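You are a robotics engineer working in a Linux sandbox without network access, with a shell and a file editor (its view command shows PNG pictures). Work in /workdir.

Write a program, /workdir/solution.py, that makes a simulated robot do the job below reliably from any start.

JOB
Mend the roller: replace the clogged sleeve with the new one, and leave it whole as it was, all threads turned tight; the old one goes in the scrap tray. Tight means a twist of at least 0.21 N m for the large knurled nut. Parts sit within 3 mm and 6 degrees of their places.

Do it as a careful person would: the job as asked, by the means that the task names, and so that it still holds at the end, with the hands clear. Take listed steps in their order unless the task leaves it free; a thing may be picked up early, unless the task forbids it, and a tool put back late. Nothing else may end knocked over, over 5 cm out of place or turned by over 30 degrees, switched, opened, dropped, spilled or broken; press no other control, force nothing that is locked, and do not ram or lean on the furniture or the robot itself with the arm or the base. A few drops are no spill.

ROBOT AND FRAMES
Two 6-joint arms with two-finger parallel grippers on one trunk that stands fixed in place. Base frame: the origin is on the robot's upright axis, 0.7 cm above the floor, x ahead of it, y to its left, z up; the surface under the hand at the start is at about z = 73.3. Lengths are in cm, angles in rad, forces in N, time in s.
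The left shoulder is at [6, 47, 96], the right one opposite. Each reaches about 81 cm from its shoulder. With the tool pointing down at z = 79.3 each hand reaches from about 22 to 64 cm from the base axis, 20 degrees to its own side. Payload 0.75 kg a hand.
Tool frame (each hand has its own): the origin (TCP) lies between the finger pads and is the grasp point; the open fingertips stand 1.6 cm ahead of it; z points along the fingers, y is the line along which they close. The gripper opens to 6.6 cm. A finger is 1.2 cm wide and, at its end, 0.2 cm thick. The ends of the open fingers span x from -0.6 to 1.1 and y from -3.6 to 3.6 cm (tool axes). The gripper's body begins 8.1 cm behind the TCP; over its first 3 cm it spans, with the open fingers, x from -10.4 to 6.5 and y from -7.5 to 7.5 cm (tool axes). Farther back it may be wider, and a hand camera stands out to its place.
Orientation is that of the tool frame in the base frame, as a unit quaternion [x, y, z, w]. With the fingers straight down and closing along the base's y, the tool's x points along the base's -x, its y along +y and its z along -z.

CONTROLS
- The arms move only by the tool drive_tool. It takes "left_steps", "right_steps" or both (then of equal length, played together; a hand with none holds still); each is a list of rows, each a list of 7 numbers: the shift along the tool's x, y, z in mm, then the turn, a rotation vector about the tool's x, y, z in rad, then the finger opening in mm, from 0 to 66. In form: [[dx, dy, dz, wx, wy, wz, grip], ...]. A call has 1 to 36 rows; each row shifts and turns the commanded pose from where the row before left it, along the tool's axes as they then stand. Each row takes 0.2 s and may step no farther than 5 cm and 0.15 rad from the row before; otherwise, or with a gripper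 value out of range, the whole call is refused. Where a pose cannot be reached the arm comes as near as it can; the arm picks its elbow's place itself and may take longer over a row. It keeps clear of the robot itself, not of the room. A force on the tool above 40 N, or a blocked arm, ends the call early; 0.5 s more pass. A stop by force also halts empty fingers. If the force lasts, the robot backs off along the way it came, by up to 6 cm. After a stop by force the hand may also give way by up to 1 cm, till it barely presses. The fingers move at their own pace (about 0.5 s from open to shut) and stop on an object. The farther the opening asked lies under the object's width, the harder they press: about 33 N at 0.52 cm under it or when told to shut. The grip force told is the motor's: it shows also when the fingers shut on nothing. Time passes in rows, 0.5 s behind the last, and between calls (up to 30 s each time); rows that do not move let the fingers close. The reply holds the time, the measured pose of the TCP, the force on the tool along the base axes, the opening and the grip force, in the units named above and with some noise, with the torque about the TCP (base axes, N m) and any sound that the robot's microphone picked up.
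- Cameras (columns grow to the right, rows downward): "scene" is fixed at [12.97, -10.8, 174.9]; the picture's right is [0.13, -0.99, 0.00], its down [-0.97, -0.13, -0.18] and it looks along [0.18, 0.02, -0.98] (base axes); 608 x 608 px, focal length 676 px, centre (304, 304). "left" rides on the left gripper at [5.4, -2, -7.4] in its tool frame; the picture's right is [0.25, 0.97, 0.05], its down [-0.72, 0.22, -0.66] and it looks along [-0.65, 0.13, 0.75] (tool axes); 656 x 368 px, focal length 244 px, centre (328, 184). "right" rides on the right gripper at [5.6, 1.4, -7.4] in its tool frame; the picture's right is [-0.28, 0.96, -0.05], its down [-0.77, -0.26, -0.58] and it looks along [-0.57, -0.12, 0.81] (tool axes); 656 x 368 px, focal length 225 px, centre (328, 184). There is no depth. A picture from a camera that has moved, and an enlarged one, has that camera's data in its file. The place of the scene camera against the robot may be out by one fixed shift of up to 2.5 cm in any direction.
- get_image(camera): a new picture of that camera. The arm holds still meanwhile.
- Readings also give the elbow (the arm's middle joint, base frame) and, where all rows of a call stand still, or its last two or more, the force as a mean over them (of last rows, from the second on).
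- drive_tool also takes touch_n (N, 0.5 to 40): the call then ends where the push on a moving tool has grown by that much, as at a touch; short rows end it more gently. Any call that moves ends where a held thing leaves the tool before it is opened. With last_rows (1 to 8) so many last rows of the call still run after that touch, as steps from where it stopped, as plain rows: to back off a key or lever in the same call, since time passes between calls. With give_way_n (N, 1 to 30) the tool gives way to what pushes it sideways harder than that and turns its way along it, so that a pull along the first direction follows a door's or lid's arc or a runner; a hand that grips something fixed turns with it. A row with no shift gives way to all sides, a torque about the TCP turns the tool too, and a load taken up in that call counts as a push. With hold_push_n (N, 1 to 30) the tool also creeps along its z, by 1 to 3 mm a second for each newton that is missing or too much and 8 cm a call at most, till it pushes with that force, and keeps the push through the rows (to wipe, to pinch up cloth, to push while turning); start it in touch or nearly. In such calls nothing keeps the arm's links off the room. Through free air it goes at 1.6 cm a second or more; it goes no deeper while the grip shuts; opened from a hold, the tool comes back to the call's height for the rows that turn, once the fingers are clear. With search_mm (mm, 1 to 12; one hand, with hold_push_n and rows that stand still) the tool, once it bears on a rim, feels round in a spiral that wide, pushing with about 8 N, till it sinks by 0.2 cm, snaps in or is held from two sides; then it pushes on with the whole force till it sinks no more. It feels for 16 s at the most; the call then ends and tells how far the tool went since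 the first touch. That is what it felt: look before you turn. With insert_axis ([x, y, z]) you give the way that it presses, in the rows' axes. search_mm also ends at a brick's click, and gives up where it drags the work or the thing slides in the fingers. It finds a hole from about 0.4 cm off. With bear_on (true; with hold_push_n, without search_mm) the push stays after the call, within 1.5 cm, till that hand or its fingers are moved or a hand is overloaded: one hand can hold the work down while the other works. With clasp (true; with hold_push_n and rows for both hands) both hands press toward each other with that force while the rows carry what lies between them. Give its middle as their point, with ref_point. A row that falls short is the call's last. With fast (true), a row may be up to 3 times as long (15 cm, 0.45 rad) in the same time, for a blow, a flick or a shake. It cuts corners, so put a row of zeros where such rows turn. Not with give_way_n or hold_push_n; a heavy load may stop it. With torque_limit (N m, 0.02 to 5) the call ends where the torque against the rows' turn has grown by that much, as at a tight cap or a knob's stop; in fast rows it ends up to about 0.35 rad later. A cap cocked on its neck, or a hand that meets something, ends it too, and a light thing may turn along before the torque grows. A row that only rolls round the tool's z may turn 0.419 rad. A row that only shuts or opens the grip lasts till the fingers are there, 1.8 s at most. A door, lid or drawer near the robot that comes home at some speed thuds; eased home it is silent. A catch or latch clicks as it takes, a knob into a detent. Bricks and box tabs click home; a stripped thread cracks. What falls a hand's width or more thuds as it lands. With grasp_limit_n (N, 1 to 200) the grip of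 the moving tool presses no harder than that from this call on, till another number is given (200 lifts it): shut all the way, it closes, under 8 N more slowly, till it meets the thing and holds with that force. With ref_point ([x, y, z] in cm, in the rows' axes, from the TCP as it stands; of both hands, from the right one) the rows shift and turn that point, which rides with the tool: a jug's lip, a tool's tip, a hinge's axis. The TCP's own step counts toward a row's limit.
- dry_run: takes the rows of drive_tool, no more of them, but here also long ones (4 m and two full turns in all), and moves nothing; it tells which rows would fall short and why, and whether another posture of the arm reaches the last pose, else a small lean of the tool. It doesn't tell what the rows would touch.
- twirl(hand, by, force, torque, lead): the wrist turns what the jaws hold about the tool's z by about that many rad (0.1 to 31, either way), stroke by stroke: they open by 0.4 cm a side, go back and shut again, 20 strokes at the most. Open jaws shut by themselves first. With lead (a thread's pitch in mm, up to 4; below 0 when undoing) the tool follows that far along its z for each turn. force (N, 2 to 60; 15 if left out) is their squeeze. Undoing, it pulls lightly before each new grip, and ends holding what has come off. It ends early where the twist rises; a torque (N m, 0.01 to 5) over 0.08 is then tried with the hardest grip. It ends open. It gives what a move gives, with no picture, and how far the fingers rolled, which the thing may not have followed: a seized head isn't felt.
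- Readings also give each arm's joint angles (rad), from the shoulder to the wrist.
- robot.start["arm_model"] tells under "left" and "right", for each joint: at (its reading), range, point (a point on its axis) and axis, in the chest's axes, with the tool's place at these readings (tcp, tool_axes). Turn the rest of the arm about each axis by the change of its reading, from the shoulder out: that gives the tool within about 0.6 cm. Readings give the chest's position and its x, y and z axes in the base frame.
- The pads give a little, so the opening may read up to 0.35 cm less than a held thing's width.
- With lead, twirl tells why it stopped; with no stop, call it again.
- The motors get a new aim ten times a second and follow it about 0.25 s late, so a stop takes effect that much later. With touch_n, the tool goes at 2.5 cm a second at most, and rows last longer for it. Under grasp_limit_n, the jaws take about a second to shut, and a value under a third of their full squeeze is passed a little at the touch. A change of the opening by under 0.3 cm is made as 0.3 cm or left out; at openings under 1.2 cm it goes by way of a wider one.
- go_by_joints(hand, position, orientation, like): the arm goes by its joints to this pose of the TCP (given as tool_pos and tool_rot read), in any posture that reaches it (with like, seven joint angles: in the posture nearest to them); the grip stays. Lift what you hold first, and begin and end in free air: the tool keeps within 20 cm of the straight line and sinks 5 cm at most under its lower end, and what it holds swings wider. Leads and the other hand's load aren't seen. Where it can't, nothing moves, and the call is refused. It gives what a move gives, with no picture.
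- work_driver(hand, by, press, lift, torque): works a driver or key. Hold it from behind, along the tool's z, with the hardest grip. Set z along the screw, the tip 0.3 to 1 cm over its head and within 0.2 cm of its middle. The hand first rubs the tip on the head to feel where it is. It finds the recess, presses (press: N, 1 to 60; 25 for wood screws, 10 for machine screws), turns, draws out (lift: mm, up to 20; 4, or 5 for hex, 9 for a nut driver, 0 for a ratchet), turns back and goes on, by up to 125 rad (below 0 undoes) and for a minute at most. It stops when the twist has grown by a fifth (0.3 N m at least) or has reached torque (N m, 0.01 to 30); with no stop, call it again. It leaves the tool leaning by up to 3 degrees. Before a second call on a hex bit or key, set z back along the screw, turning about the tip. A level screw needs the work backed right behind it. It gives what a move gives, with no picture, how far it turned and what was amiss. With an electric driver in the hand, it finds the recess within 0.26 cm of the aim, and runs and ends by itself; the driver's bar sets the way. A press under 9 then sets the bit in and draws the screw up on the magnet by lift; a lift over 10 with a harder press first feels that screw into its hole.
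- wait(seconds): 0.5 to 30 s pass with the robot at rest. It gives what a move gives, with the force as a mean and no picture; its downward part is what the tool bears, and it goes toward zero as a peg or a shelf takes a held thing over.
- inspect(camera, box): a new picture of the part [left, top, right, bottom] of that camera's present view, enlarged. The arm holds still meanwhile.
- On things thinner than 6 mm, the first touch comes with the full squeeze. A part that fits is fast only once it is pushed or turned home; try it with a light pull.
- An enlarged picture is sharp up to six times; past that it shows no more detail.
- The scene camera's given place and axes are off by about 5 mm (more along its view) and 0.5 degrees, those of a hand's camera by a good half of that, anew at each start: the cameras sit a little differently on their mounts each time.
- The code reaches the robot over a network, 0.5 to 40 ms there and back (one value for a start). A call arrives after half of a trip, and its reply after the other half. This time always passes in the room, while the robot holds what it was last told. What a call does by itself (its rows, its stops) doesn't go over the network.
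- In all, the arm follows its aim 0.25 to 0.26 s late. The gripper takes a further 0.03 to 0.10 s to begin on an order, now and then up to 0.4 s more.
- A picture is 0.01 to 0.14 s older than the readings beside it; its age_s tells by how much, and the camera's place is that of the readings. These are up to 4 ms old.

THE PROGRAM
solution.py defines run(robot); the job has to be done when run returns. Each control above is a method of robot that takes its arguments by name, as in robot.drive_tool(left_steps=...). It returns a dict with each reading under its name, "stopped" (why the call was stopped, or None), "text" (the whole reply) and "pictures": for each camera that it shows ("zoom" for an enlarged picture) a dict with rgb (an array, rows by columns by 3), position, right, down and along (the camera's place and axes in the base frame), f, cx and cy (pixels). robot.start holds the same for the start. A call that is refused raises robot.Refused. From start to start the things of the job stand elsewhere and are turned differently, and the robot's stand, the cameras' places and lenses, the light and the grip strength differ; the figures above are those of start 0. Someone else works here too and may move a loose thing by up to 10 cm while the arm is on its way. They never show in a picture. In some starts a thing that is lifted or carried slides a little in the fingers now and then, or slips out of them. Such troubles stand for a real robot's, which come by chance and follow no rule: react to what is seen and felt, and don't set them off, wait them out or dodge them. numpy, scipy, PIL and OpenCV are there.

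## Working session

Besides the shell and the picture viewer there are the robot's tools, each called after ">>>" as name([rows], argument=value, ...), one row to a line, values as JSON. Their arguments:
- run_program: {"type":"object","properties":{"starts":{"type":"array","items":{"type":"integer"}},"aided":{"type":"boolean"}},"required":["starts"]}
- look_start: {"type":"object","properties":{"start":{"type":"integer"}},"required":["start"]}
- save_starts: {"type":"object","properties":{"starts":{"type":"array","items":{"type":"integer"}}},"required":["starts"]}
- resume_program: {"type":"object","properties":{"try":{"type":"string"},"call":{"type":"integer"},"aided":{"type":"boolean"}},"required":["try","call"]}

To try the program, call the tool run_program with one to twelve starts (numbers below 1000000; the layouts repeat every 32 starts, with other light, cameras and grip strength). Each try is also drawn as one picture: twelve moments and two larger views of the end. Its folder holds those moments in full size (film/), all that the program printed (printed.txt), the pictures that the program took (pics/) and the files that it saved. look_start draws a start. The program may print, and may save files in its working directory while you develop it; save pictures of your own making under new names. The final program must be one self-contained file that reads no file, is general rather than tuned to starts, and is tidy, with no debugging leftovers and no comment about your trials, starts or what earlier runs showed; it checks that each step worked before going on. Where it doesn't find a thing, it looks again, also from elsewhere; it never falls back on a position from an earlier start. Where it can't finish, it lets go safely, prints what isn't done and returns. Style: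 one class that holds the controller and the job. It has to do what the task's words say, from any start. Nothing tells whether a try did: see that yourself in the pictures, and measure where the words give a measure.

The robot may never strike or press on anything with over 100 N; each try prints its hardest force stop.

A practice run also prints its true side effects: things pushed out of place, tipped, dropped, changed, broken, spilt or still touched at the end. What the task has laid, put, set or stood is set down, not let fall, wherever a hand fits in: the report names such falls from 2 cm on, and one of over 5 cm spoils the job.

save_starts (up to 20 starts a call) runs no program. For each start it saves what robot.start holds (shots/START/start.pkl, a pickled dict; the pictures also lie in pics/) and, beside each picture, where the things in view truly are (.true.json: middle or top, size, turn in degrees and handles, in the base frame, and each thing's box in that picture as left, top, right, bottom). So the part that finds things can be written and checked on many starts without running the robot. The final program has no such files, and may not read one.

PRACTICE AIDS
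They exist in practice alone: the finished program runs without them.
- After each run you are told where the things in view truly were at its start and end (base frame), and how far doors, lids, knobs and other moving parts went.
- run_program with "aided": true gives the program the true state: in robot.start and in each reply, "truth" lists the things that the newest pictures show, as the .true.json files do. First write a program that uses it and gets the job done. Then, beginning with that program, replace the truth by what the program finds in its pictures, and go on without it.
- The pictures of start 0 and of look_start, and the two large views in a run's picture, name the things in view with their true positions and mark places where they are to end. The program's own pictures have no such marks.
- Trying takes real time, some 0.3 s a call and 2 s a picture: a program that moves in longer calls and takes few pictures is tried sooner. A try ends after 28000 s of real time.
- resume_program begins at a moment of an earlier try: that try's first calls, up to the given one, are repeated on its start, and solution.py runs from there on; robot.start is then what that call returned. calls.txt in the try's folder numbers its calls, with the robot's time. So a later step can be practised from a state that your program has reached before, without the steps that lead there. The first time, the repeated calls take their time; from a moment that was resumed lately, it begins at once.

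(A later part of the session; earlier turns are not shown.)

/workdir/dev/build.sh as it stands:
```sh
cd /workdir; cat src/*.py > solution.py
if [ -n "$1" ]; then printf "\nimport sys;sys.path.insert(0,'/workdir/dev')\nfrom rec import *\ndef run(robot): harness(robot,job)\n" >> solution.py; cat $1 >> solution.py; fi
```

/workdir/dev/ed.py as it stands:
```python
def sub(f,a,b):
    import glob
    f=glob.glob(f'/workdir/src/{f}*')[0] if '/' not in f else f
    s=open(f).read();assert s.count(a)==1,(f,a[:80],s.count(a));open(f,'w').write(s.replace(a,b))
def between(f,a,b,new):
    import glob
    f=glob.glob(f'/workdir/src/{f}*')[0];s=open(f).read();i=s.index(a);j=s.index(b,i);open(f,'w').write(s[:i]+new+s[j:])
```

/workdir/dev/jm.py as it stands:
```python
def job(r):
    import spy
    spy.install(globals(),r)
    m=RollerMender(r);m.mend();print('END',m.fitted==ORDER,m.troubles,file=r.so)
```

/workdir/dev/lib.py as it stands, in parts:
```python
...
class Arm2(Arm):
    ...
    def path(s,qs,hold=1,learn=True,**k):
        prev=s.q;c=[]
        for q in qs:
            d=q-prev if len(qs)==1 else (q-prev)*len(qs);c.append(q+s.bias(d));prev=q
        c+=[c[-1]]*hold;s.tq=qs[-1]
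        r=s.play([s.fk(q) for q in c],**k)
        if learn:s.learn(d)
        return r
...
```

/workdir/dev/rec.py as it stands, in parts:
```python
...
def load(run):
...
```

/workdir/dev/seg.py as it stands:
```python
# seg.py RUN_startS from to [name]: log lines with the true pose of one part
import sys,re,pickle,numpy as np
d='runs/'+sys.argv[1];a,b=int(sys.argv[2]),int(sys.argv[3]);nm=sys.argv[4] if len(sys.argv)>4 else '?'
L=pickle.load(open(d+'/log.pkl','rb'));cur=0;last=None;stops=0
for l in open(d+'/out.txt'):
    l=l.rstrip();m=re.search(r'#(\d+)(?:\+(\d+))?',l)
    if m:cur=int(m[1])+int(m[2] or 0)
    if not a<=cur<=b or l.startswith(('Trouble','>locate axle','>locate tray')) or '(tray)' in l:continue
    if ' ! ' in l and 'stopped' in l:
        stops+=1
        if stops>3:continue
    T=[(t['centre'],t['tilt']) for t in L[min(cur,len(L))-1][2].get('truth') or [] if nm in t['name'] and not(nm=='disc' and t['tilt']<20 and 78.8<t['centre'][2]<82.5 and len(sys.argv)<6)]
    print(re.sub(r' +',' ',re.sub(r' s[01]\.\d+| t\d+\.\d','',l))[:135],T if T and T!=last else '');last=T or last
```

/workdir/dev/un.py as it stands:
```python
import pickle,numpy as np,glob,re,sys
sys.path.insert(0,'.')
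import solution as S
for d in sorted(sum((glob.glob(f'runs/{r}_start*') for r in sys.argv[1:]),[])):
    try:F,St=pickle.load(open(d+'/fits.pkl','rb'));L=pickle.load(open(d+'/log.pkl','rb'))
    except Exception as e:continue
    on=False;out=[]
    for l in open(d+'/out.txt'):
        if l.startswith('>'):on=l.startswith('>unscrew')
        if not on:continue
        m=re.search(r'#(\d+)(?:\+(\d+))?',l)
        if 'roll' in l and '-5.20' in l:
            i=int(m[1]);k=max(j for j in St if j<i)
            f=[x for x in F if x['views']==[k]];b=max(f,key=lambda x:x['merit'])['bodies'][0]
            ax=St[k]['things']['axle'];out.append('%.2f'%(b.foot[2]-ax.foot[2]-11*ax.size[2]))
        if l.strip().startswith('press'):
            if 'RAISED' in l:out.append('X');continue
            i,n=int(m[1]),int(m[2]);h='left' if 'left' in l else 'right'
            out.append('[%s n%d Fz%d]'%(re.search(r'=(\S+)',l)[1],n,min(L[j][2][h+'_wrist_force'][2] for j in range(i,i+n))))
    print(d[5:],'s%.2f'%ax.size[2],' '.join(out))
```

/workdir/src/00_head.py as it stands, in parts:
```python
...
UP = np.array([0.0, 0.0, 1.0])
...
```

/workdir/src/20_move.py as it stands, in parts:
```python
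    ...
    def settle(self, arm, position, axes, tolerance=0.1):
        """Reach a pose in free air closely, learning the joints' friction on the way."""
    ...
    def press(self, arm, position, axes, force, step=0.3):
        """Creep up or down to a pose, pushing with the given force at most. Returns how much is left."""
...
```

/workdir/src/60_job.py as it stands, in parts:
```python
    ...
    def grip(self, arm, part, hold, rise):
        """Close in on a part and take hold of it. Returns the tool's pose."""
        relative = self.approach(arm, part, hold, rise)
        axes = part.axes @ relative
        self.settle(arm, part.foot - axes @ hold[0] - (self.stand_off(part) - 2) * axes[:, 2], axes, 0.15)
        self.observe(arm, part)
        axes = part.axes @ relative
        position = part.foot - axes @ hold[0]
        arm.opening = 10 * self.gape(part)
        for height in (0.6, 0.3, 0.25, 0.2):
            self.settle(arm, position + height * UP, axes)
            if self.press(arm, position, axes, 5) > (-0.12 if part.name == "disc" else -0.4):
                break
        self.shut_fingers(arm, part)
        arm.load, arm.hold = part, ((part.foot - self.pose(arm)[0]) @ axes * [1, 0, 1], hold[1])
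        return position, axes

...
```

>>> run_program(starts=[102,108,65,46,56,63], aided=true)

```text
start 102: the program ran to its end; ended at 1254 s after 1011 calls; force stops 0; side effects: none; picture: runs/038_start102/film.png
truly, at the start (base frame, cm): blue end disc middle [36.4, 3.9, 80.0], turned -93.0 degrees; new sleeve middle [41.8, -12.4, 79.9], turned 100.0 degrees; blue end disc middle [36.4, 3.9, 90.0], turned -93.0 degrees; steel bush middle [36.4, 3.9, 91.7], turned -93.0 degrees; large knurled nut middle [36.4, 3.9, 93.3], turned -93.0 degrees; black tip cap middle [36.4, 3.9, 95.7], turned -93.0 degrees; clogged sleeve middle [36.4, 3.9, 85.0], turned -93.0 degrees; scrap top [27.2, -16.8, 75.2], turned 78.0 degrees; paint roller frame middle [36.8, 11.8, 85.2], turned -93.0 degrees; scrap tray middle [27.2, -16.8, 76.0], turned 78.0 degrees; roller job board middle [33.8, 1.5, 74.3], turned -93.0 degrees
truly, at the end (base frame, cm): new sleeve middle [35.8, 4.1, 85.0], turned 112.0 degrees; blue end disc middle [35.8, 4.1, 89.9], turned 167.0 degrees; steel bush middle [35.8, 4.0, 91.7], turned -94.0 degrees; large knurled nut middle [35.7, 4.0, 93.3], turned -73.0 degrees; black tip cap middle [35.7, 4.0, 95.7], turned -101.0 degrees; clogged sleeve middle [27.1, -17.1, 80.3], turned -109.0 degrees; scrap top [27.2, -16.7, 75.2], turned 79.0 degrees
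END True 0

start 108: the program ran to its end; ended at 1333 s after 1037 calls; force stops 0; side effects: none; picture: runs/038_start108/film.png
truly, at the start (base frame, cm): blue end disc middle [45.0, -7.7, 79.1], turned -84.0 degrees; new sleeve middle [48.4, -32.2, 79.0], turned -174.0 degrees; blue end disc middle [45.0, -7.7, 88.5], turned -84.0 degrees; steel bush middle [45.0, -7.7, 90.1], turned -84.0 degrees; large knurled nut middle [45.0, -7.7, 91.7], turned -84.0 degrees; black tip cap middle [45.0, -7.7, 93.9], turned -84.0 degrees; clogged sleeve middle [45.0, -7.7, 83.8], turned -84.0 degrees; scrap top [30.6, -27.1, 74.6], turned 84.0 degrees; paint roller frame middle [44.3, -0.3, 84.0], turned -84.0 degrees; scrap tray middle [30.6, -27.1, 75.4], turned 84.0 degrees; roller job board middle [40.9, -8.3, 73.8], turned -96.0 degrees
truly, at the end (base frame, cm): blue end disc middle [44.4, -8.0, 79.1], turned -86.0 degrees; new sleeve middle [44.4, -8.1, 83.8], turned -141.0 degrees; blue end disc middle [44.4, -8.0, 88.5], turned -88.0 degrees; steel bush middle [44.4, -8.0, 90.1], turned -83.0 degrees; large knurled nut middle [44.4, -8.0, 91.7], turned -144.0 degrees; black tip cap middle [44.4, -8.0, 93.9], turned -84.0 degrees; clogged sleeve middle [30.6, -27.1, 79.4], turned -106.0 degrees; scrap top [30.6, -27.0, 74.6], turned 84.0 degrees
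park: the fingers missed the disc #362
END True 1

start 65: the program ran to its end; ended at 1362 s after 1198 calls; force stops 0; side effects: none; picture: runs/038_start65/film.png
truly, at the start (base frame, cm): blue end disc middle [46.5, 6.9, 79.6], turned -41.0 degrees; new sleeve middle [46.9, 20.6, 79.5], turned 96.0 degrees; blue end disc middle [46.5, 6.9, 89.3], turned -41.0 degrees; steel bush middle [46.5, 6.9, 91.0], turned -41.0 degrees; large knurled nut middle [46.5, 6.9, 92.7], turned -1.0 degrees; black tip cap middle [46.5, 6.9, 94.9], turned -41.0 degrees; clogged sleeve middle [46.5, 6.9, 84.5], turned -41.0 degrees; scrap top [47.6, -16.7, 75.0], turned 130.0 degrees; paint roller frame middle [40.7, 12.0, 84.7], turned -41.0 degrees; roller job board middle [42.2, 2.4, 74.2], turned -50.0 degrees; scrap tray middle [47.6, -16.7, 75.8], turned 130.0 degrees; roller leaflet middle [67.5, 23.3, 87.0], turned -48.0 degrees
truly, at the end (base frame, cm): blue end disc middle [46.5, 7.0, 79.6], turned -40.0 degrees; new sleeve middle [46.5, 7.0, 84.5], turned 88.0 degrees; blue end disc middle [46.5, 7.0, 89.3], turned 22.0 degrees; steel bush middle [46.4, 7.1, 91.0], turned -38.0 degrees; large knurled nut middle [46.4, 7.0, 92.6], turned -44.0 degrees; black tip cap middle [46.4, 7.0, 94.9], turned -40.0 degrees; clogged sleeve middle [47.7, -16.4, 79.9], turned -165.0 degrees; scrap top [47.6, -16.7, 75.0], turned 130.0 degrees
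put_on: the nut is not where it was #701
END True 1

start 46: the program ran to its end; ended at 1459 s after 1184 calls; force stops 0; side effects: none; picture: runs/038_start46/film.png
truly, at the start (base frame, cm): blue end disc middle [45.0, 7.2, 79.9], turned -76.0 degrees; new sleeve middle [48.6, -8.5, 79.8], turned -104.0 degrees; blue end disc middle [45.0, 7.2, 90.3], turned -76.0 degrees; steel bush middle [45.0, 7.2, 92.2], turned -76.0 degrees; large knurled nut middle [45.0, 7.2, 93.9], turned -76.0 degrees; black tip cap middle [45.0, 7.2, 96.4], turned -76.0 degrees; clogged sleeve middle [45.0, 7.2, 85.1], turned -76.0 degrees; scrap top [28.0, -10.8, 74.9], turned 89.0 degrees; scrap tray middle [28.0, -10.8, 75.6], turned 89.0 degrees; paint roller frame middle [43.0, 15.2, 85.4], turned -76.0 degrees; roller job board middle [36.5, 7.0, 74.1], turned -95.0 degrees
truly, at the end (base frame, cm): blue end disc middle [44.7, 7.0, 79.9], turned -74.0 degrees; new sleeve middle [44.8, 7.0, 85.1], turned -127.0 degrees; blue end disc middle [44.7, 7.0, 90.3], turned -69.0 degrees; steel bush middle [44.7, 7.0, 92.1], turned -117.0 degrees; large knurled nut middle [44.7, 7.0, 93.8], turned 72.0 degrees; black tip cap middle [44.7, 7.0, 96.4], turned -75.0 degrees; clogged sleeve middle [28.0, -10.9, 80.2], turned -95.0 degrees; scrap top [28.0, -10.8, 74.9], turned 89.0 degrees
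unscrew: the left arm was stopped #253
END True 1

start 56: the program ran to its end; ended at 1251 s after 996 calls; force stops 0; side effects: none; picture: runs/038_start56/film.png
truly, at the start (base frame, cm): blue end disc middle [42.5, 7.9, 80.5], turned -54.0 degrees; new sleeve middle [57.9, 4.2, 80.4], turned -79.0 degrees; blue end disc middle [42.5, 7.9, 91.0], turned -54.0 degrees; steel bush middle [42.5, 7.9, 92.8], turned -54.0 degrees; large knurled nut middle [42.5, 7.9, 94.5], turned -54.0 degrees; black tip cap middle [42.5, 7.9, 97.0], turned -54.0 degrees; clogged sleeve middle [42.5, 7.9, 85.7], turned -54.0 degrees; scrap top [49.0, -10.8, 75.4], turned 132.0 degrees; paint roller frame middle [37.6, 14.6, 86.0], turned -54.0 degrees; roller job board middle [40.5, 5.9, 74.6], turned -43.0 degrees; roller leaflet middle [55.4, 35.1, 87.5], turned -40.0 degrees; scrap tray middle [49.0, -10.8, 76.2], turned 132.0 degrees
truly, at the end (base frame, cm): blue end disc middle [42.5, 8.0, 80.5], turned -54.0 degrees; new sleeve middle [42.5, 8.0, 85.7], turned -95.0 degrees; blue end disc middle [42.4, 8.0, 91.0], turned -122.0 degrees; steel bush middle [42.4, 7.9, 92.8], turned 40.0 degrees; large knurled nut middle [42.4, 7.9, 94.5], turned -124.0 degrees; black tip cap middle [42.4, 7.9, 97.0], turned -64.0 degrees; clogged sleeve middle [49.3, -10.8, 80.8], turned 10.0 degrees; scrap top [49.0, -10.8, 75.4], turned 132.0 degrees; roller leaflet middle [55.4, 35.1, 87.5], turned -40.0 degrees
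END True 0

start 63: the program ran to its end; ended at 1113 s after 934 calls; force stops 0; side effects: none; picture: runs/038_start63/film.png
truly, at the start (base frame, cm): blue end disc middle [42.2, 3.4, 80.2], turned -114.0 degrees; new sleeve middle [39.9, -10.8, 80.1], turned -124.0 degrees; blue end disc middle [42.2, 3.4, 90.3], turned -114.0 degrees; steel bush middle [42.2, 3.4, 92.1], turned -114.0 degrees; large knurled nut middle [42.2, 3.4, 94.0], turned 90.0 degrees; black tip cap middle [42.2, 3.4, 96.2], turned -114.0 degrees; clogged sleeve middle [42.2, 3.4, 85.3], turned -114.0 degrees; scrap top [29.3, -16.4, 75.3], turned 85.0 degrees; scrap tray middle [29.3, -16.4, 76.1], turned 85.0 degrees; paint roller frame middle [45.6, 10.7, 85.5], turned -114.0 degrees; roller job board middle [39.1, 2.4, 74.5], turned -95.0 degrees
truly, at the end (base frame, cm): blue end disc middle [42.0, 3.3, 80.2], turned -115.0 degrees; new sleeve middle [42.0, 3.3, 85.2], turned -132.0 degrees; blue end disc middle [42.0, 3.3, 90.3], turned -115.0 degrees; steel bush middle [41.9, 3.2, 92.1], turned -113.0 degrees; large knurled nut middle [41.9, 3.3, 93.7], turned -105.0 degrees; black tip cap middle [41.9, 3.3, 96.2], turned -117.0 degrees; clogged sleeve middle [29.2, -16.3, 80.5], turned -130.0 degrees; scrap top [29.3, -16.4, 75.3], turned 85.0 degrees
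END True 0
```

```bash
cd /workdir && python3 dev/un.py 038; grep -h "! 253" runs/038_start46/out.txt; python3 dev/seg.py 038_start46 238 256 nut; echo; python3 dev/seg.py 038_start108 340 366 disc;  python3 - <<'E'
import pickle,numpy as np
for run,h,rg,nm in (('038_start46','left',range(247,255),'nut'),('038_start108','right',range(350,364),'disc')):
  L=pickle.load(open(f'runs/{run}/log.pkl','rb'))
  for i in rg:
    n,a,r=L[i][:3]
    T=[(t['centre']) for t in r.get('truth') or [] if nm in t['name']]
    print(i,n,str(a.get(h+'_steps'))[:44],r.get(h+'_tool_pos'),r.get(h+'_wrist_force'),r.get(h+'_gripper_width'),r.get(h+'_finger_force'),T[-1:])
E
```

```text
038_start102 s1.02 0.05 0.20 0.27 0.40 0.47 0.58 0.70 0.81 0.89 [-0.03 n3 Fz-5]
038_start108 s0.97 0.09 0.16 0.24 0.37 0.46 0.58 0.68 0.73 0.82 [-0.21 n2 Fz0]
038_start46 s1.07 -0.02 0.10 0.20 0.34 0.41 0.54 0.64 0.80 0.87 0.85 0.89 [0.00 n3 Fz-5]
038_start56 s1.07 0.01 0.13 0.24 0.37 0.45 0.55 0.68 0.79 0.90 0.98 [0.10 n2 Fz-4]
038_start63 s1.04 0.17 0.30 0.42 0.52 0.62 0.69 [-0.11 n4 Fz-5]
038_start65 s0.99 0.07 0.18 0.28 0.42 0.52 0.60 [0.03 n2 Fz-5]
      ! 253 416.8 stopped in row 13 (left hand): the held thing left the tool; the commanded pose is now the measured one
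 settle left [45.53 7.53 95.9 ] 0.06 = #236+4 e[ 0.4 -0.7 0.3] F[-4. 3. -5.] w4.77 [([45.0, 7.2, 94.8], 0)]
 shut_fingers left nut 12 = #240+2 w3.08 10N 
 roll left -5.20 =0.10 #242+1 q-2.61 T0.10 w3.07 [([45.0, 7.2, 95.3], 0)]
 roll left 5.21 =0.10 #245+1 q2.60 T-0.10 w4.77 [([45.0, 7.2, 94.8], 0)]
 accept 0.38 (nut) 0.18 =True #248+0 d[ 0.3 -0. 1.1] 
 settle left [45.55 7.53 96.01] 0.06 = #248+3 e[-0.4 -0.4 -0.7] F[-15. 15. -6.] w4.77 
 shut_fingers left nut 12 = #251+2 w3.09 10N 
 ! 253 416.8 stopped in row 13 (left hand): the held thing left the tool; the commanded pose is now the measured one 
 roll RAISED the left arm was stopped 
unscrew RAISED the left arm was stopped 
>free_hand #254 

 accept 0.28 (axle lower disc stand) 0.13 =True #342+0 d[-0.2 -0.1 -0.3] [([44.8, -7.8, 88.5], 180)]
 settle right [44.39 -8.41 92.12] 0.15 = #342+2 e[-1.4 -0.9 -1.2] F[ 6. 6. -3.] w6.60 
 accept 0.30 (axle lower disc stand) 0.13 =True #346+0 d[0.1 0. 0.5] 
 settle right [44.53 -8.28 90.94] = #346+1 e[-0.1 -0.1 -1.2] F[-1. -2. 3.] w5.88 
 press right [44.53 -8.28 90.34] 5 =-0.23 #347+4 e[-1.5 -0.7 -2.3] F[6. 5. 3.] w5.88 
 settle right [44.53 -8.28 90.64] = #351+1 e[-0.5 -0.2 1. ] F[ 2. 2. -4.] w5.88 
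 press right [44.53 -8.28 90.34] 5 =-0.38 #352+2 e[-2.8 -2.2 -3.8] F[2. 1. 2.] w5.88 
 settle right [44.53 -8.28 90.59] = #354+3 e[-0.1 -0.1 -0.1] F[11. 10. 0.] w5.88 
 press right [44.53 -8.28 90.34] 5 =-0.47 #357+1 e[-0.9 -2. -4.7] F[8. 9. 1.] w5.88 
 settle right [44.53 -8.28 90.54] = #358+1 e[-0.2 -0.1 -0.2] F[ 2. 1. -6.] w5.88 
 press right [44.53 -8.28 90.34] 5 =-0.43 #359+2 e[-2.8 -2.6 -4.3] F[0. 0. 2.] w5.88 
 shut_fingers RAISED the fingers missed the disc 
park RAISED the fingers missed the disc 
>free_hand #363 [([44.7, -7.8, 88.5], 180)]
247 inspect None None None None None [[45.0, 7.2, 94.8]]
248 drive_tool [[0.4, -2.4, -1.5, -0.005, 0.006, -0.005, 47 [45.02, 7.06, 95.83] [15.8, -18.0, 2.6] 4.77 0.1 [[45.0, 7.2, 94.8]]
249 drive_tool [[-0.5, 2.3, 12.9, 0.012, -0.019, 0.004, 47. [45.02, 7.05, 95.68] [-11.6, 11.8, -2.5] 4.77 0.0 [[45.0, 7.2, 94.8]]
250 drive_tool [[0.3, 0.1, -0.6, -0.001, 0.001, -0.001, 47. [45.06, 7.0, 95.73] [-14.7, 15.1, -5.5] 4.77 0.0 [[45.0, 7.2, 94.8]]
251 drive_tool [[0.0, 0.0, 0.0, 0.0, 0.0, 0.0, 0.0]] [45.22, 6.99, 95.76] [0.4, 0.0, 3.0] 3.09 9.6 [[45.0, 7.2, 94.8]]
252 drive_tool [[0.0, 0.0, 0.0, 0.0, 0.0, 0.0, 0.0]] [45.22, 6.99, 95.76] [0.5, -0.5, 3.6] 3.09 9.9 [[45.0, 7.2, 94.8]]
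253 drive_tool [[0.0, 0.0, 0.0, -0.0, 0.0, -0.144, 0.0], [0 [46.88, 8.87, 95.79] [-10.4, 10.2, -4.7] 0.0 8.8 [[45.0, 7.2, 94.8]]
254 drive_tool [[-0.6, 1.5, -17.0, -0.024, -0.026, -0.004,  [47.01, 8.63, 96.59] [16.7, -16.2, 3.8] 0.0 8.9 [[45.0, 7.2, 94.8]]
350 drive_tool [[2.1, 0.3, 3.8, -0.0, 0.011, -0.0, 58.52913 [44.51, -7.23, 90.28] [5.6, 5.1, 3.2] 5.88 0.1 [[44.8, -7.8, 88.5]]
351 drive_tool [[-9.4, 0.0, -20.1, 0.001, -0.042, -0.001, 5 [44.6, -7.18, 90.92] [2.0, 1.8, -4.2] 5.88 0.0 [[44.8, -7.8, 88.5]]
352 drive_tool [[2.7, -0.2, 15.7, -0.001, 0.021, 0.0, 58.52 [44.77, -7.04, 90.91] [-9.8, -10.5, -1.6] 5.88 0.1 [[44.8, -7.8, 88.5]]
353 drive_tool [[10.1, 0.5, 10.5, -0.003, 0.039, 0.001, 58. [44.38, -7.38, 90.12] [1.5, 0.7, 2.1] 5.88 0.1 [[44.8, -7.8, 88.5]]
354 drive_tool [[-11.4, -3.6, -25.8, 0.003, -0.059, 0.006,  [44.72, -7.06, 91.01] [2.5, 4.1, -3.4] 5.88 0.1 [[44.8, -7.8, 88.5]]
355 drive_tool [[7.6, 3.3, 13.2, -0.0, 0.032, -0.007, 58.52 [44.7, -7.05, 90.92] [5.0, 4.0, 1.6] 5.88 0.0 [[44.8, -7.8, 88.5]]
356 drive_tool [[-0.8, 0.1, -5.6, 0.0, -0.011, -0.008, 58.5 [44.64, -7.17, 90.75] [10.8, 10.1, 0.2] 5.88 0.0 [[44.8, -7.8, 88.5]]
357 drive_tool [[2.2, -3.5, 9.2, -0.001, 0.011, 0.016, 58.5 [44.57, -7.36, 90.04] [7.7, 8.8, 1.0] 5.88 0.1 [[44.8, -7.8, 88.5]]
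358 drive_tool [[-7.9, 7.2, -15.6, 0.001, -0.031, -0.015, 5 [44.64, -7.17, 90.7] [2.0, 0.6, -5.7] 5.88 0.0 [[44.8, -7.8, 88.5]]
359 drive_tool [[3.6, -3.6, 14.6, -0.001, 0.026, 0.008, 58. [44.68, -7.12, 90.9] [-7.9, -8.2, -0.4] 5.88 0.0 [[44.8, -7.8, 88.5]]
360 drive_tool [[9.3, 0.1, 10.7, -0.002, 0.033, 0.001, 58.5 [44.38, -7.42, 90.07] [0.3, 0.0, 2.5] 5.88 0.1 [[44.8, -7.8, 88.5]]
361 drive_tool [[0.0, 0.0, 0.0, 0.0, 0.0, 0.0, 0.0]] [44.35, -7.4, 90.08] [-3.0, -4.0, 4.5] 4.9 32.7 [[44.7, -7.8, 88.5]]
362 drive_tool [[0.0, 0.0, 0.0, 0.0, 0.0, 0.0, 0.0]] [44.35, -7.4, 90.08] [-4.7, -3.3, 4.1] 4.9 33.2 [[44.7, -7.8, 88.5]]
363 drive_tool [[-3.0, 0.3, -9.5, 0.0, -0.02, -0.001, 0.0], [44.29, -7.46, 90.11] [-5.1, -4.8, -1.7] 4.9 33.1 [[44.7, -7.8, 88.5]]
```

```bash
cd /workdir && python3 - <<'E'
import sys;sys.path.insert(0,'dev')
from ed import *
sub('60','''        for height in (0.6, 0.3, 0.25, 0.2):
            self.settle(arm, position + height * UP, axes)
            if self.press(arm, position, axes, 5) > (-0.12 if part.name == "disc" else -0.4):
                break
''','''        for height in (0.6, 0.3, 0.25):
            self.settle(arm, position + height * UP, axes)
            if self.press(arm, position, axes, 5) > (-0.12 if part.name == "disc" else -0.4):
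                break
        else:
            self.settle(arm, position + 0.15 * UP, axes, 0.07)
''')
E
sh dev/build.sh dev/jm.py; python3 -c "import solution"; df -h /workdir | tail -1
```

```text
/dev/vda        252G  7.0G   75G   9% /
```

>>> run_program(starts=[110,111,112,113,114,115,116,117,118,119], aided=true)

```text
start 110: the program ran to its end; ended at 1391 s after 1102 calls; force stops 0; side effects: none; picture: runs/039_start110/film.png
truly, at the start (base frame, cm): blue end disc middle [45.0, 7.2, 79.9], turned -76.0 degrees; new sleeve middle [48.6, -8.5, 79.8], turned -104.0 degrees; blue end disc middle [45.0, 7.2, 90.3], turned -76.0 degrees; steel bush middle [45.0, 7.2, 92.2], turned -76.0 degrees; large knurled nut middle [45.0, 7.2, 93.9], turned -76.0 degrees; black tip cap middle [45.0, 7.2, 96.4], turned -76.0 degrees; clogged sleeve middle [45.0, 7.2, 85.1], turned -76.0 degrees; scrap top [28.0, -10.8, 74.9], turned 89.0 degrees; scrap tray middle [28.0, -10.8, 75.6], turned 89.0 degrees; paint roller frame middle [43.0, 15.2, 85.4], turned -76.0 degrees; roller job board middle [36.5, 7.0, 74.1], turned -95.0 degrees
truly, at the end (base frame, cm): blue end disc middle [45.0, 7.1, 79.9], turned -76.0 degrees; new sleeve middle [45.0, 7.1, 85.1], turned -120.0 degrees; blue end disc middle [45.0, 7.1, 90.3], turned 23.0 degrees; steel bush middle [45.0, 7.1, 92.1], turned -115.0 degrees; large knurled nut middle [45.0, 7.2, 93.8], turned -110.0 degrees; black tip cap middle [45.0, 7.2, 96.4], turned -73.0 degrees; clogged sleeve middle [28.0, -10.9, 80.2], turned -98.0 degrees; scrap top [28.0, -10.8, 74.9], turned 89.0 degrees
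put_on: the disc is not where it was #550
END True 1

start 111: the program ran to its end; ended at 1182 s after 974 calls; force stops 0; side effects: none; picture: runs/039_start111/film.png
truly, at the start (base frame, cm): blue end disc middle [39.1, -0.3, 80.9], turned -81.0 degrees; new sleeve middle [45.1, -21.4, 80.8], turned -49.0 degrees; blue end disc middle [39.1, -0.3, 91.1], turned -81.0 degrees; steel bush middle [39.1, -0.3, 92.9], turned -81.0 degrees; large knurled nut middle [39.1, -0.3, 94.7], turned 174.0 degrees; black tip cap middle [39.1, -0.3, 97.0], turned -81.0 degrees; clogged sleeve middle [39.1, -0.3, 86.0], turned -81.0 degrees; scrap top [30.1, -16.7, 76.0], turned 99.0 degrees; paint roller frame middle [37.8, 7.7, 86.3], turned -81.0 degrees; scrap tray middle [30.1, -16.7, 76.7], turned 99.0 degrees; roller job board middle [36.4, 0.5, 75.1], turned -86.0 degrees
truly, at the end (base frame, cm): blue end disc middle [39.4, 0.0, 80.9], turned -82.0 degrees; new sleeve middle [39.3, 0.0, 86.0], turned -23.0 degrees; blue end disc middle [39.3, 0.0, 91.1], turned -82.0 degrees; steel bush middle [39.4, 0.1, 92.9], turned -79.0 degrees; large knurled nut middle [39.4, 0.0, 94.6], turned -32.0 degrees; black tip cap middle [39.4, 0.0, 97.0], turned -73.0 degrees; clogged sleeve middle [29.8, -16.9, 81.2], turned -96.0 degrees; scrap top [30.2, -16.6, 76.0], turned 99.0 degrees
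END True 0

start 112: the program ran to its end; ended at 2494 s after 2030 calls; force stops 0; side effects: none; picture: runs/039_start112/film.png
truly, at the start (base frame, cm): blue end disc middle [51.0, 14.8, 81.0], turned -68.0 degrees; new sleeve middle [52.7, -0.1, 80.9], turned -61.0 degrees; blue end disc middle [51.0, 14.8, 91.6], turned -68.0 degrees; steel bush middle [51.0, 14.8, 93.5], turned -68.0 degrees; large knurled nut middle [51.0, 14.8, 95.2], turned -68.0 degrees; black tip cap middle [51.0, 14.8, 97.7], turned -68.0 degrees; clogged sleeve middle [51.0, 14.8, 86.3], turned -68.0 degrees; scrap top [37.3, -4.8, 75.9], turned 105.0 degrees; paint roller frame middle [47.8, 22.5, 86.6], turned -68.0 degrees; roller job board middle [45.2, 13.2, 75.1], turned -87.0 degrees
truly, at the end (base frame, cm): blue end disc middle [50.7, 12.6, 81.0], turned -49.0 degrees; new sleeve middle [52.7, -0.1, 80.9], turned -61.0 degrees; blue end disc middle [50.7, 12.6, 91.6], turned -49.0 degrees; black tip cap middle [39.0, 11.6, 76.5], turned -75.0 degrees; clogged sleeve middle [50.7, 12.6, 86.3], turned -49.0 degrees; scrap top [37.4, -4.8, 75.9], turned 105.0 degrees
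unscrew: the left arm was stopped #236
locate: the nut is nowhere in sight #485
locate: the nut is nowhere in sight #644
locate: the nut is nowhere in sight #798
locate: the nut is nowhere in sight #951
locate: the nut is nowhere in sight #1106
locate: the nut is nowhere in sight #1265
locate: the nut is nowhere in sight #1412
locate: the nut is nowhere in sight #1567
locate: the nut is nowhere in sight #1715
locate: the nut is nowhere in sight #1871
locate: the nut is nowhere in sight #2027
END False 12

start 113: the program ran to its end; ended at 1182 s after 953 calls; force stops 0; side effects: none; picture: runs/039_start113/film.png
truly, at the start (base frame, cm): new sleeve middle [52.1, 4.9, 79.7], turned -149.0 degrees; blue end disc middle [40.7, 7.5, 90.4], turned -103.0 degrees; steel bush middle [40.7, 7.5, 92.2], turned -103.0 degrees; large knurled nut middle [40.7, 7.5, 94.0], turned -127.0 degrees; black tip cap middle [40.7, 7.5, 96.4], turned -103.0 degrees; clogged sleeve middle [40.7, 7.5, 85.1], turned -103.0 degrees; scrap top [41.7, -20.6, 74.7], turned -110.0 degrees; paint roller frame middle [42.6, 15.6, 85.4], turned -103.0 degrees; roller job board middle [37.8, 5.4, 73.9], turned -97.0 degrees; scrap tray middle [41.7, -20.6, 75.5], turned -110.0 degrees
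truly, at the end (base frame, cm): new sleeve middle [40.6, 7.5, 85.1], turned -142.0 degrees; blue end disc middle [40.6, 7.5, 90.4], turned -20.0 degrees; steel bush middle [40.6, 7.5, 92.2], turned -102.0 degrees; large knurled nut middle [40.6, 7.5, 93.9], turned -28.0 degrees; black tip cap middle [40.6, 7.5, 96.4], turned -114.0 degrees; clogged sleeve middle [41.7, -20.6, 80.1], turned -14.0 degrees; scrap top [41.7, -20.6, 74.7], turned -110.0 degrees
END True 0

start 114: the program ran to its end; ended at 1142 s after 913 calls; force stops 0; side effects: none; picture: runs/039_start114/film.png
truly, at the start (base frame, cm): blue end disc middle [40.9, 3.9, 79.3], turned -99.0 degrees; new sleeve middle [52.9, -17.6, 79.2], turned 78.0 degrees; blue end disc middle [40.9, 3.9, 89.2], turned -99.0 degrees; steel bush middle [40.9, 3.9, 90.9], turned -99.0 degrees; large knurled nut middle [40.9, 3.9, 92.7], turned 15.0 degrees; black tip cap middle [40.9, 3.9, 94.9], turned -99.0 degrees; clogged sleeve middle [40.9, 3.9, 84.2], turned -99.0 degrees; scrap top [38.2, -12.2, 74.6], turned 113.0 degrees; paint roller frame middle [42.0, 11.6, 84.5], turned -99.0 degrees; scrap tray middle [38.2, -12.2, 75.4], turned 113.0 degrees; roller job board middle [39.5, 0.8, 73.8], turned -88.0 degrees
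truly, at the end (base frame, cm): new sleeve middle [40.6, 3.9, 84.2], turned 99.0 degrees; blue end disc middle [40.6, 3.9, 89.2], turned -99.0 degrees; steel bush middle [40.5, 3.8, 90.9], turned -112.0 degrees; large knurled nut middle [40.6, 3.8, 92.5], turned -102.0 degrees; black tip cap middle [40.6, 3.8, 94.9], turned -101.0 degrees; clogged sleeve middle [38.1, -12.1, 79.6], turned -102.0 degrees; scrap top [38.2, -12.2, 74.6], turned 113.0 degrees
END True 0

start 115: the program ran to its end; ended at 1090 s after 866 calls; force stops 0; side effects: none; picture: runs/039_start115/film.png
truly, at the start (base frame, cm): blue end disc middle [42.2, 8.2, 81.2], turned -103.0 degrees; new sleeve middle [48.9, -16.7, 81.1], turned -47.0 degrees; blue end disc middle [42.2, 8.2, 91.5], turned -103.0 degrees; steel bush middle [42.2, 8.2, 93.3], turned -103.0 degrees; large knurled nut middle [42.2, 8.2, 95.0], turned -103.0 degrees; black tip cap middle [42.2, 8.2, 97.5], turned -103.0 degrees; clogged sleeve middle [42.2, 8.2, 86.4], turned -103.0 degrees; scrap top [33.0, -13.3, 76.2], turned 92.0 degrees; scrap tray middle [33.0, -13.3, 77.0], turned 92.0 degrees; paint roller frame middle [44.0, 16.2, 86.6], turned -103.0 degrees; roller job board middle [40.7, 5.2, 75.3], turned -94.0 degrees
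truly, at the end (base frame, cm): blue end disc middle [42.2, 8.2, 81.2], turned -102.0 degrees; new sleeve middle [42.2, 8.1, 86.3], turned -114.0 degrees; blue end disc middle [42.2, 8.2, 91.5], turned -109.0 degrees; steel bush middle [42.2, 8.2, 93.3], turned -113.0 degrees; large knurled nut middle [42.2, 8.2, 95.0], turned -73.0 degrees; black tip cap middle [42.2, 8.2, 97.5], turned -104.0 degrees; clogged sleeve middle [33.1, -13.4, 81.5], turned -117.0 degrees; scrap top [33.0, -13.3, 76.2], turned 92.0 degrees
END True 0

start 116: the program ran to its end; ended at 1390 s after 1096 calls; force stops 0; side effects: none; picture: runs/039_start116/film.png
truly, at the start (base frame, cm): blue end disc middle [39.3, 2.3, 80.7], turned -94.0 degrees; new sleeve middle [45.8, -18.2, 80.6], turned -179.0 degrees; blue end disc middle [39.3, 2.3, 91.1], turned -94.0 degrees; steel bush middle [39.3, 2.3, 92.9], turned -94.0 degrees; large knurled nut middle [39.3, 2.3, 94.6], turned 25.0 degrees; black tip cap middle [39.3, 2.3, 97.1], turned -94.0 degrees; clogged sleeve middle [39.3, 2.3, 85.9], turned -94.0 degrees; scrap top [32.1, -19.7, 75.7], turned 95.0 degrees; paint roller frame middle [39.9, 10.5, 86.1], turned -94.0 degrees; scrap tray middle [32.1, -19.7, 76.5], turned 95.0 degrees; roller job board middle [38.1, 0.1, 74.8], turned -87.0 degrees
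truly, at the end (base frame, cm): blue end disc middle [39.2, 2.2, 80.7], turned -95.0 degrees; new sleeve middle [39.2, 2.2, 85.9], turned -166.0 degrees; blue end disc middle [39.2, 2.2, 91.1], turned -113.0 degrees; steel bush middle [39.2, 2.2, 92.9], turned -95.0 degrees; large knurled nut middle [39.2, 2.2, 94.6], turned -125.0 degrees; black tip cap middle [39.2, 2.2, 97.1], turned -101.0 degrees; clogged sleeve middle [31.9, -19.6, 81.0], turned -131.0 degrees; scrap top [32.1, -19.7, 75.7], turned 95.0 degrees
put_on: the disc is not where it was #559
END True 1

start 117: the program ran to its end; ended at 1328 s after 1104 calls; force stops 0; side effects: none; picture: runs/039_start117/film.png
truly, at the start (base frame, cm): blue end disc middle [39.8, 0.7, 78.8], turned -99.0 degrees; new sleeve middle [41.3, -30.7, 78.7], turned -36.0 degrees; blue end disc middle [39.8, 0.7, 88.3], turned -99.0 degrees; steel bush middle [39.8, 0.7, 89.9], turned -99.0 degrees; large knurled nut middle [39.8, 0.7, 91.5], turned -99.0 degrees; black tip cap middle [39.8, 0.7, 93.8], turned -99.0 degrees; clogged sleeve middle [39.8, 0.7, 83.6], turned -99.0 degrees; scrap top [26.5, -19.3, 74.3], turned -91.0 degrees; scrap tray middle [26.5, -19.3, 75.0], turned -91.0 degrees; paint roller frame middle [41.0, 8.1, 83.8], turned -99.0 degrees; roller job board middle [34.7, -1.2, 73.5], turned -96.0 degrees
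truly, at the end (base frame, cm): new sleeve middle [39.7, 0.5, 83.6], turned -7.0 degrees; blue end disc middle [39.8, 0.5, 88.3], turned -99.0 degrees; steel bush middle [39.8, 0.5, 89.9], turned -101.0 degrees; large knurled nut middle [39.8, 0.5, 91.5], turned -133.0 degrees; black tip cap middle [39.8, 0.5, 93.8], turned -100.0 degrees; clogged sleeve middle [26.7, -19.2, 79.1], turned -107.0 degrees; scrap top [26.6, -19.3, 74.3], turned -91.0 degrees
put_on: the nut is not where it was #686
END True 1

start 118: the program ran to its end; ended at 1222 s after 958 calls; force stops 0; side effects: none; picture: runs/039_start118/film.png
truly, at the start (base frame, cm): blue end disc middle [37.1, 10.1, 79.1], turned -103.0 degrees; new sleeve middle [46.4, 1.7, 79.0], turned -137.0 degrees; blue end disc middle [37.1, 10.1, 88.5], turned -103.0 degrees; steel bush middle [37.1, 10.1, 90.1], turned -103.0 degrees; large knurled nut middle [37.1, 10.1, 91.7], turned -103.0 degrees; black tip cap middle [37.1, 10.1, 93.9], turned -103.0 degrees; clogged sleeve middle [37.1, 10.1, 83.8], turned -103.0 degrees; scrap top [31.9, -14.1, 74.5], turned -31.0 degrees; scrap tray middle [31.9, -14.1, 75.3], turned -31.0 degrees; paint roller frame middle [38.8, 17.4, 84.0], turned -103.0 degrees; roller job board middle [34.7, 7.5, 73.7], turned -96.0 degrees
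truly, at the end (base frame, cm): blue end disc middle [36.8, 10.1, 79.1], turned -104.0 degrees; new sleeve middle [36.9, 10.1, 83.8], turned -131.0 degrees; blue end disc middle [36.8, 10.1, 88.5], turned -99.0 degrees; steel bush middle [36.9, 10.1, 90.1], turned -105.0 degrees; large knurled nut middle [36.8, 10.0, 91.6], turned -163.0 degrees; black tip cap middle [36.8, 10.0, 93.9], turned -105.0 degrees; clogged sleeve middle [31.9, -14.4, 79.3], turned -111.0 degrees; scrap top [32.0, -14.1, 74.5], turned -31.0 degrees
END True 0

start 119: the program ran to its end; ended at 1193 s after 947 calls; force stops 0; side effects: none; picture: runs/039_start119/film.png
truly, at the start (base frame, cm): blue end disc middle [42.8, 6.5, 80.4], turned -83.0 degrees; new sleeve middle [49.9, -16.6, 80.3], turned -19.0 degrees; blue end disc middle [42.8, 6.5, 90.4], turned -83.0 degrees; steel bush middle [42.8, 6.5, 92.1], turned -83.0 degrees; large knurled nut middle [42.8, 6.5, 94.0], turned 120.0 degrees; black tip cap middle [42.8, 6.5, 96.2], turned -83.0 degrees; clogged sleeve middle [42.8, 6.5, 85.4], turned -83.0 degrees; scrap top [32.8, -14.7, 75.5], turned 91.0 degrees; scrap tray middle [32.8, -14.7, 76.4], turned 91.0 degrees; paint roller frame middle [41.9, 14.3, 85.6], turned -83.0 degrees; roller job board middle [38.3, 5.8, 74.7], turned -86.0 degrees
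truly, at the end (base frame, cm): blue end disc middle [42.5, 6.6, 80.4], turned -84.0 degrees; new sleeve middle [42.5, 6.7, 85.4], turned -94.0 degrees; blue end disc middle [42.5, 6.6, 90.4], turned -89.0 degrees; steel bush middle [42.6, 6.5, 92.1], turned -82.0 degrees; large knurled nut middle [42.5, 6.5, 93.8], turned -118.0 degrees; black tip cap middle [42.5, 6.5, 96.2], turned -82.0 degrees; clogged sleeve middle [33.6, -15.3, 80.7], turned -98.0 degrees; scrap top [32.8, -14.7, 75.5], turned 91.0 degrees
END True 0
```

```bash
cd /workdir && python3 dev/un.py 039; python3 dev/seg.py 039_start112 215 300 nut | head -50;  python3 - <<'E'
import pickle,numpy as np
for run,h,rg,nm in (('039_start112','left',range(222,246),'nut'),):
  L=pickle.load(open(f'runs/{run}/log.pkl','rb'))
  for i in rg:
    n,a,r=L[i][:3]
    T=[(t['name'][:5],t['centre']) for t in r.get('truth') or [] if nm in t['name'] or 'bush' in t['name']]
    print(i,n[:5],r.get(h+'_tool_pos'),r.get(h+'_wrist_force'),r.get(h+'_gripper_width'),r.get(h+'_joint angles'),T)
E
```

```text
039_start110 s1.06 0.01 0.10 0.22 0.33 0.42 0.56 0.66 0.75 0.84 0.95 [-0.49 n3 Fz-2]
039_start111 s1.04 0.11 0.23 0.33 0.44 0.56 0.65 0.72 [0.10 n2 Fz-1]
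039_start112 s1.08 -0.02 0.08 0.19 0.33 0.42 0.53 0.66 0.77 0.86
039_start113 s1.07 0.17 0.30 0.37 0.49 0.60 0.71 0.76 [-0.35 n2 Fz-6]
039_start114 s1.00 0.20 0.31 0.43 0.50 0.61 0.71 0.79 [-0.44 n4 Fz-5]
039_start115 s1.08 0.09 0.26 0.33 0.45 0.56 0.65 0.78 0.83 [-0.05 n1 Fz-2]
039_start116 s1.06 0.13 0.24 0.34 0.44 0.58 0.68 0.80 0.88 0.95 [-0.54 n3 Fz-6]
039_start117 s0.96 0.01 0.14 0.21 0.36 0.45 0.56 0.63 0.68 [0.08 n3 Fz-4]
039_start118 s0.96 -0.01 0.11 0.21 0.31 0.41 0.52 0.61 0.71 0.83 0.84 [0.06 n2 Fz-5]
039_start119 s1.03 0.32 0.43 0.57 0.64 0.76 0.85 0.94 1.05 [0.02 n2 Fz-6]
 shut_fingers left nut 12 = #214+2 w3.14 10N [([50.9, 14.8, 96.0], 0)]
 roll left -5.20 =0.16 #216+1 q-2.60 T0.16 w3.15 [([50.9, 14.8, 96.1], 0)]
 roll left 5.20 =0.12 #219+1 q2.59 T-0.12 w4.85 
 accept 0.39 (nut) 0.18 =True #222+0 d[0.5 0.1 1. ] 
 settle left [51.12 14.54 97.05] 0.06 = #222+1 e[ 0.2 -0.3 -0.4] F[-4. 3. -4.] w4.85 
 shut_fingers left nut 12 = #223+2 w3.19 10N 
 roll left -5.20 =0.10 #225+1 q-2.60 T0.10 w3.18 [([51.0, 14.7, 96.6], 0)]
 roll left 5.20 =0.10 #228+1 q2.59 T-0.10 w4.88 [([50.9, 14.7, 96.1], 0)]
 accept 0.41 (nut) 0.18 =True #231+0 d[-0.1 -0.1 0.4] 
 settle left [51.12 14.53 97.09] 0.06 = #231+3 e[0.4 0.2 1.1] F[ 7. -5. 4.] w4.88 
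 shut_fingers left nut 12 = #234+2 w3.20 10N 
 ! 236 402.2 stopped in row 17 (left hand): the held thing left the tool; the commanded pose is now the measured one 
 roll RAISED the left arm was stopped 
unscrew RAISED the left arm was stopped 
>free_hand #237 [([50.7, 12.6, 96.1], 0)]
 accept 0.03 (axle lower disc old sleeve) 0.12 =False #257+0 d[-11.2 -7.7 -0.9] 
 >search axle #257 
222 drive [50.98, 14.93, 97.06] [-3.8, 3.4, -3.5] 4.85 [0.625, 0.812, 0.0, 0.602, -0.016, 1.74, -2.599] [('steel', [50.9, 14.8, 93.5]), ('large', [50.9, 14.8, 96.1])]
223 drive [50.95, 14.99, 97.19] [16.6, -12.2, 7.4] 3.19 [0.623, 0.808, 0.0, 0.602, -0.01, 1.742, -2.599] [('steel', [50.9, 14.8, 93.5]), ('large', [50.9, 14.8, 96.1])]
224 drive [50.95, 14.99, 97.19] [17.4, -12.2, 6.7] 3.19 [0.623, 0.808, 0.0, 0.602, -0.01, 1.742, -2.599] [('steel', [50.9, 14.8, 93.5]), ('large', [50.9, 14.8, 96.1])]
225 drive [50.98, 14.94, 97.73] [-16.0, 12.0, -6.4] 3.18 [0.623, 0.81, 0.0, 0.581, -0.009, 1.756, 2.595] [('steel', [50.9, 14.8, 93.5]), ('large', [51.0, 14.7, 96.6])]
226 drive [50.91, 14.99, 97.79] [-10.2, 6.8, -5.0] 3.18 [0.623, 0.81, 0.0, 0.579, -0.009, 1.761, 2.597] [('steel', [50.9, 14.8, 93.5]), ('large', [50.9, 14.8, 96.7])]
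227 drive [50.87, 15.01, 97.72] [-10.8, 7.3, -4.5] 4.88 [0.623, 0.81, 0.0, 0.581, -0.009, 1.763, 2.597] [('steel', [50.9, 14.8, 93.5]), ('large', [50.9, 14.7, 96.1])]
228 drive [50.85, 14.95, 97.68] [-11.2, 7.3, -5.8] 4.88 [0.623, 0.815, 0.0, 0.576, -0.007, 1.766, -2.594] [('steel', [50.9, 14.8, 93.5]), ('large', [50.9, 14.7, 96.1])]
229 wait [50.85, 14.95, 97.68] [-10.5, 7.7, -5.7] 4.88 [0.623, 0.815, 0.0, 0.576, -0.007, 1.766, -2.595] [('steel', [50.9, 14.8, 93.5]), ('large', [50.9, 14.7, 96.1])]
230 inspe None None None None [('steel', [50.9, 14.8, 93.5]), ('large', [50.9, 14.7, 96.1])]
231 drive [50.89, 14.94, 97.04] [20.4, -14.7, 4.0] 4.88 [0.627, 0.808, 0.0, 0.609, -0.016, 1.74, -2.595] [('steel', [50.9, 14.8, 93.5]), ('large', [50.9, 14.7, 96.1])]
232 drive [50.88, 14.89, 97.25] [-17.4, 11.9, -3.9] 4.88 [0.627, 0.81, 0.0, 0.597, -0.014, 1.745, -2.595] [('steel', [50.9, 14.8, 93.5]), ('large', [50.9, 14.7, 96.1])]
233 drive [51.0, 14.97, 97.25] [7.3, -5.3, 3.6] 4.88 [0.623, 0.81, 0.0, 0.599, -0.014, 1.742, -2.595] [('steel', [50.9, 14.8, 93.5]), ('large', [50.9, 14.7, 96.1])]
234 drive [50.97, 14.98, 97.29] [-8.5, 5.7, 0.3] 3.2 [0.623, 0.812, 0.0, 0.593, -0.014, 1.749, -2.595] [('steel', [50.9, 14.8, 93.5]), ('large', [50.9, 14.7, 96.1])]
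235 drive [50.97, 14.98, 97.29] [-10.6, 8.1, -0.1] 3.2 [0.623, 0.812, 0.0, 0.593, -0.014, 1.749, -2.595] [('steel', [50.9, 14.8, 93.5]), ('large', [50.9, 14.7, 96.1])]
236 drive [49.52, 14.55, 97.08] [-2.0, -0.4, -0.2] 1.21 [0.642, 0.808, 0.0, 0.609, -0.005, 1.782, -0.325] [('steel', [50.7, 12.6, 93.5]), ('large', [50.7, 12.6, 96.1])]
237 drive [49.44, 14.74, 97.18] [11.0, -8.9, 0.1] 0.0 [0.641, 0.808, 0.0, 0.607, -0.007, 1.792, -0.33] [('steel', [50.7, 12.6, 93.5]), ('large', [50.7, 12.6, 96.1])]
238 drive [49.68, 14.5, 97.79] [17.3, -14.8, 3.2] 4.8 [0.641, 0.799, 0.0, 0.6, -0.005, 1.78, -0.33] [('steel', [50.7, 12.6, 93.5]), ('large', [50.7, 12.6, 96.1])]
239 drive [49.56, 14.57, 102.1] [4.3, -4.0, -0.7] 4.8 [0.641, 0.901, 0.0, 0.253, -0.002, 2.004, -0.33] [('steel', [50.7, 12.6, 93.5]), ('large', [50.7, 12.6, 96.1])]
240 drive [49.61, 14.61, 101.53] [-1.7, 2.4, -3.7] 6.6 [0.641, 0.902, 0.0, 0.272, -0.005, 1.997, -0.33] [('steel', [50.7, 12.6, 93.5]), ('large', [50.7, 12.6, 96.1])]
241 go_by [47.26, 17.85, 101.18] [18.6, -13.3, 5.8] 6.6 [0.62, 0.691, 0.0, 0.689, -0.012, 1.895, -0.525] [('steel', [50.7, 12.6, 93.5]), ('large', [50.7, 12.6, 96.1])]
242 go_by [43.8, 21.69, 107.7] [12.9, -9.6, 6.0] 6.6 [0.595, 0.361, 0.0, 1.018, -0.01, 1.77, -0.873] [('steel', [50.7, 12.6, 93.5]), ('large', [50.7, 12.6, 96.1])]
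243 go_by [43.88, 21.97, 106.12] [10.9, -8.7, 3.9] 6.6 [0.585, 0.26, 0.0, 1.227, 0.0, 1.553, -1.489] [('steel', [50.7, 12.6, 93.5]), ('large', [50.7, 12.6, 96.1])]
244 wait [43.87, 21.97, 106.11] [11.4, -8.3, 5.4] 6.6 [0.585, 0.258, 0.0, 1.229, 0.0, 1.552, -1.491] [('steel', [50.7, 12.6, 93.5]), ('large', [50.7, 12.6, 96.1])]
245 inspe None None None None [('steel', [50.7, 12.6, 93.5]), ('large', [50.7, 12.6, 96.1])]
```

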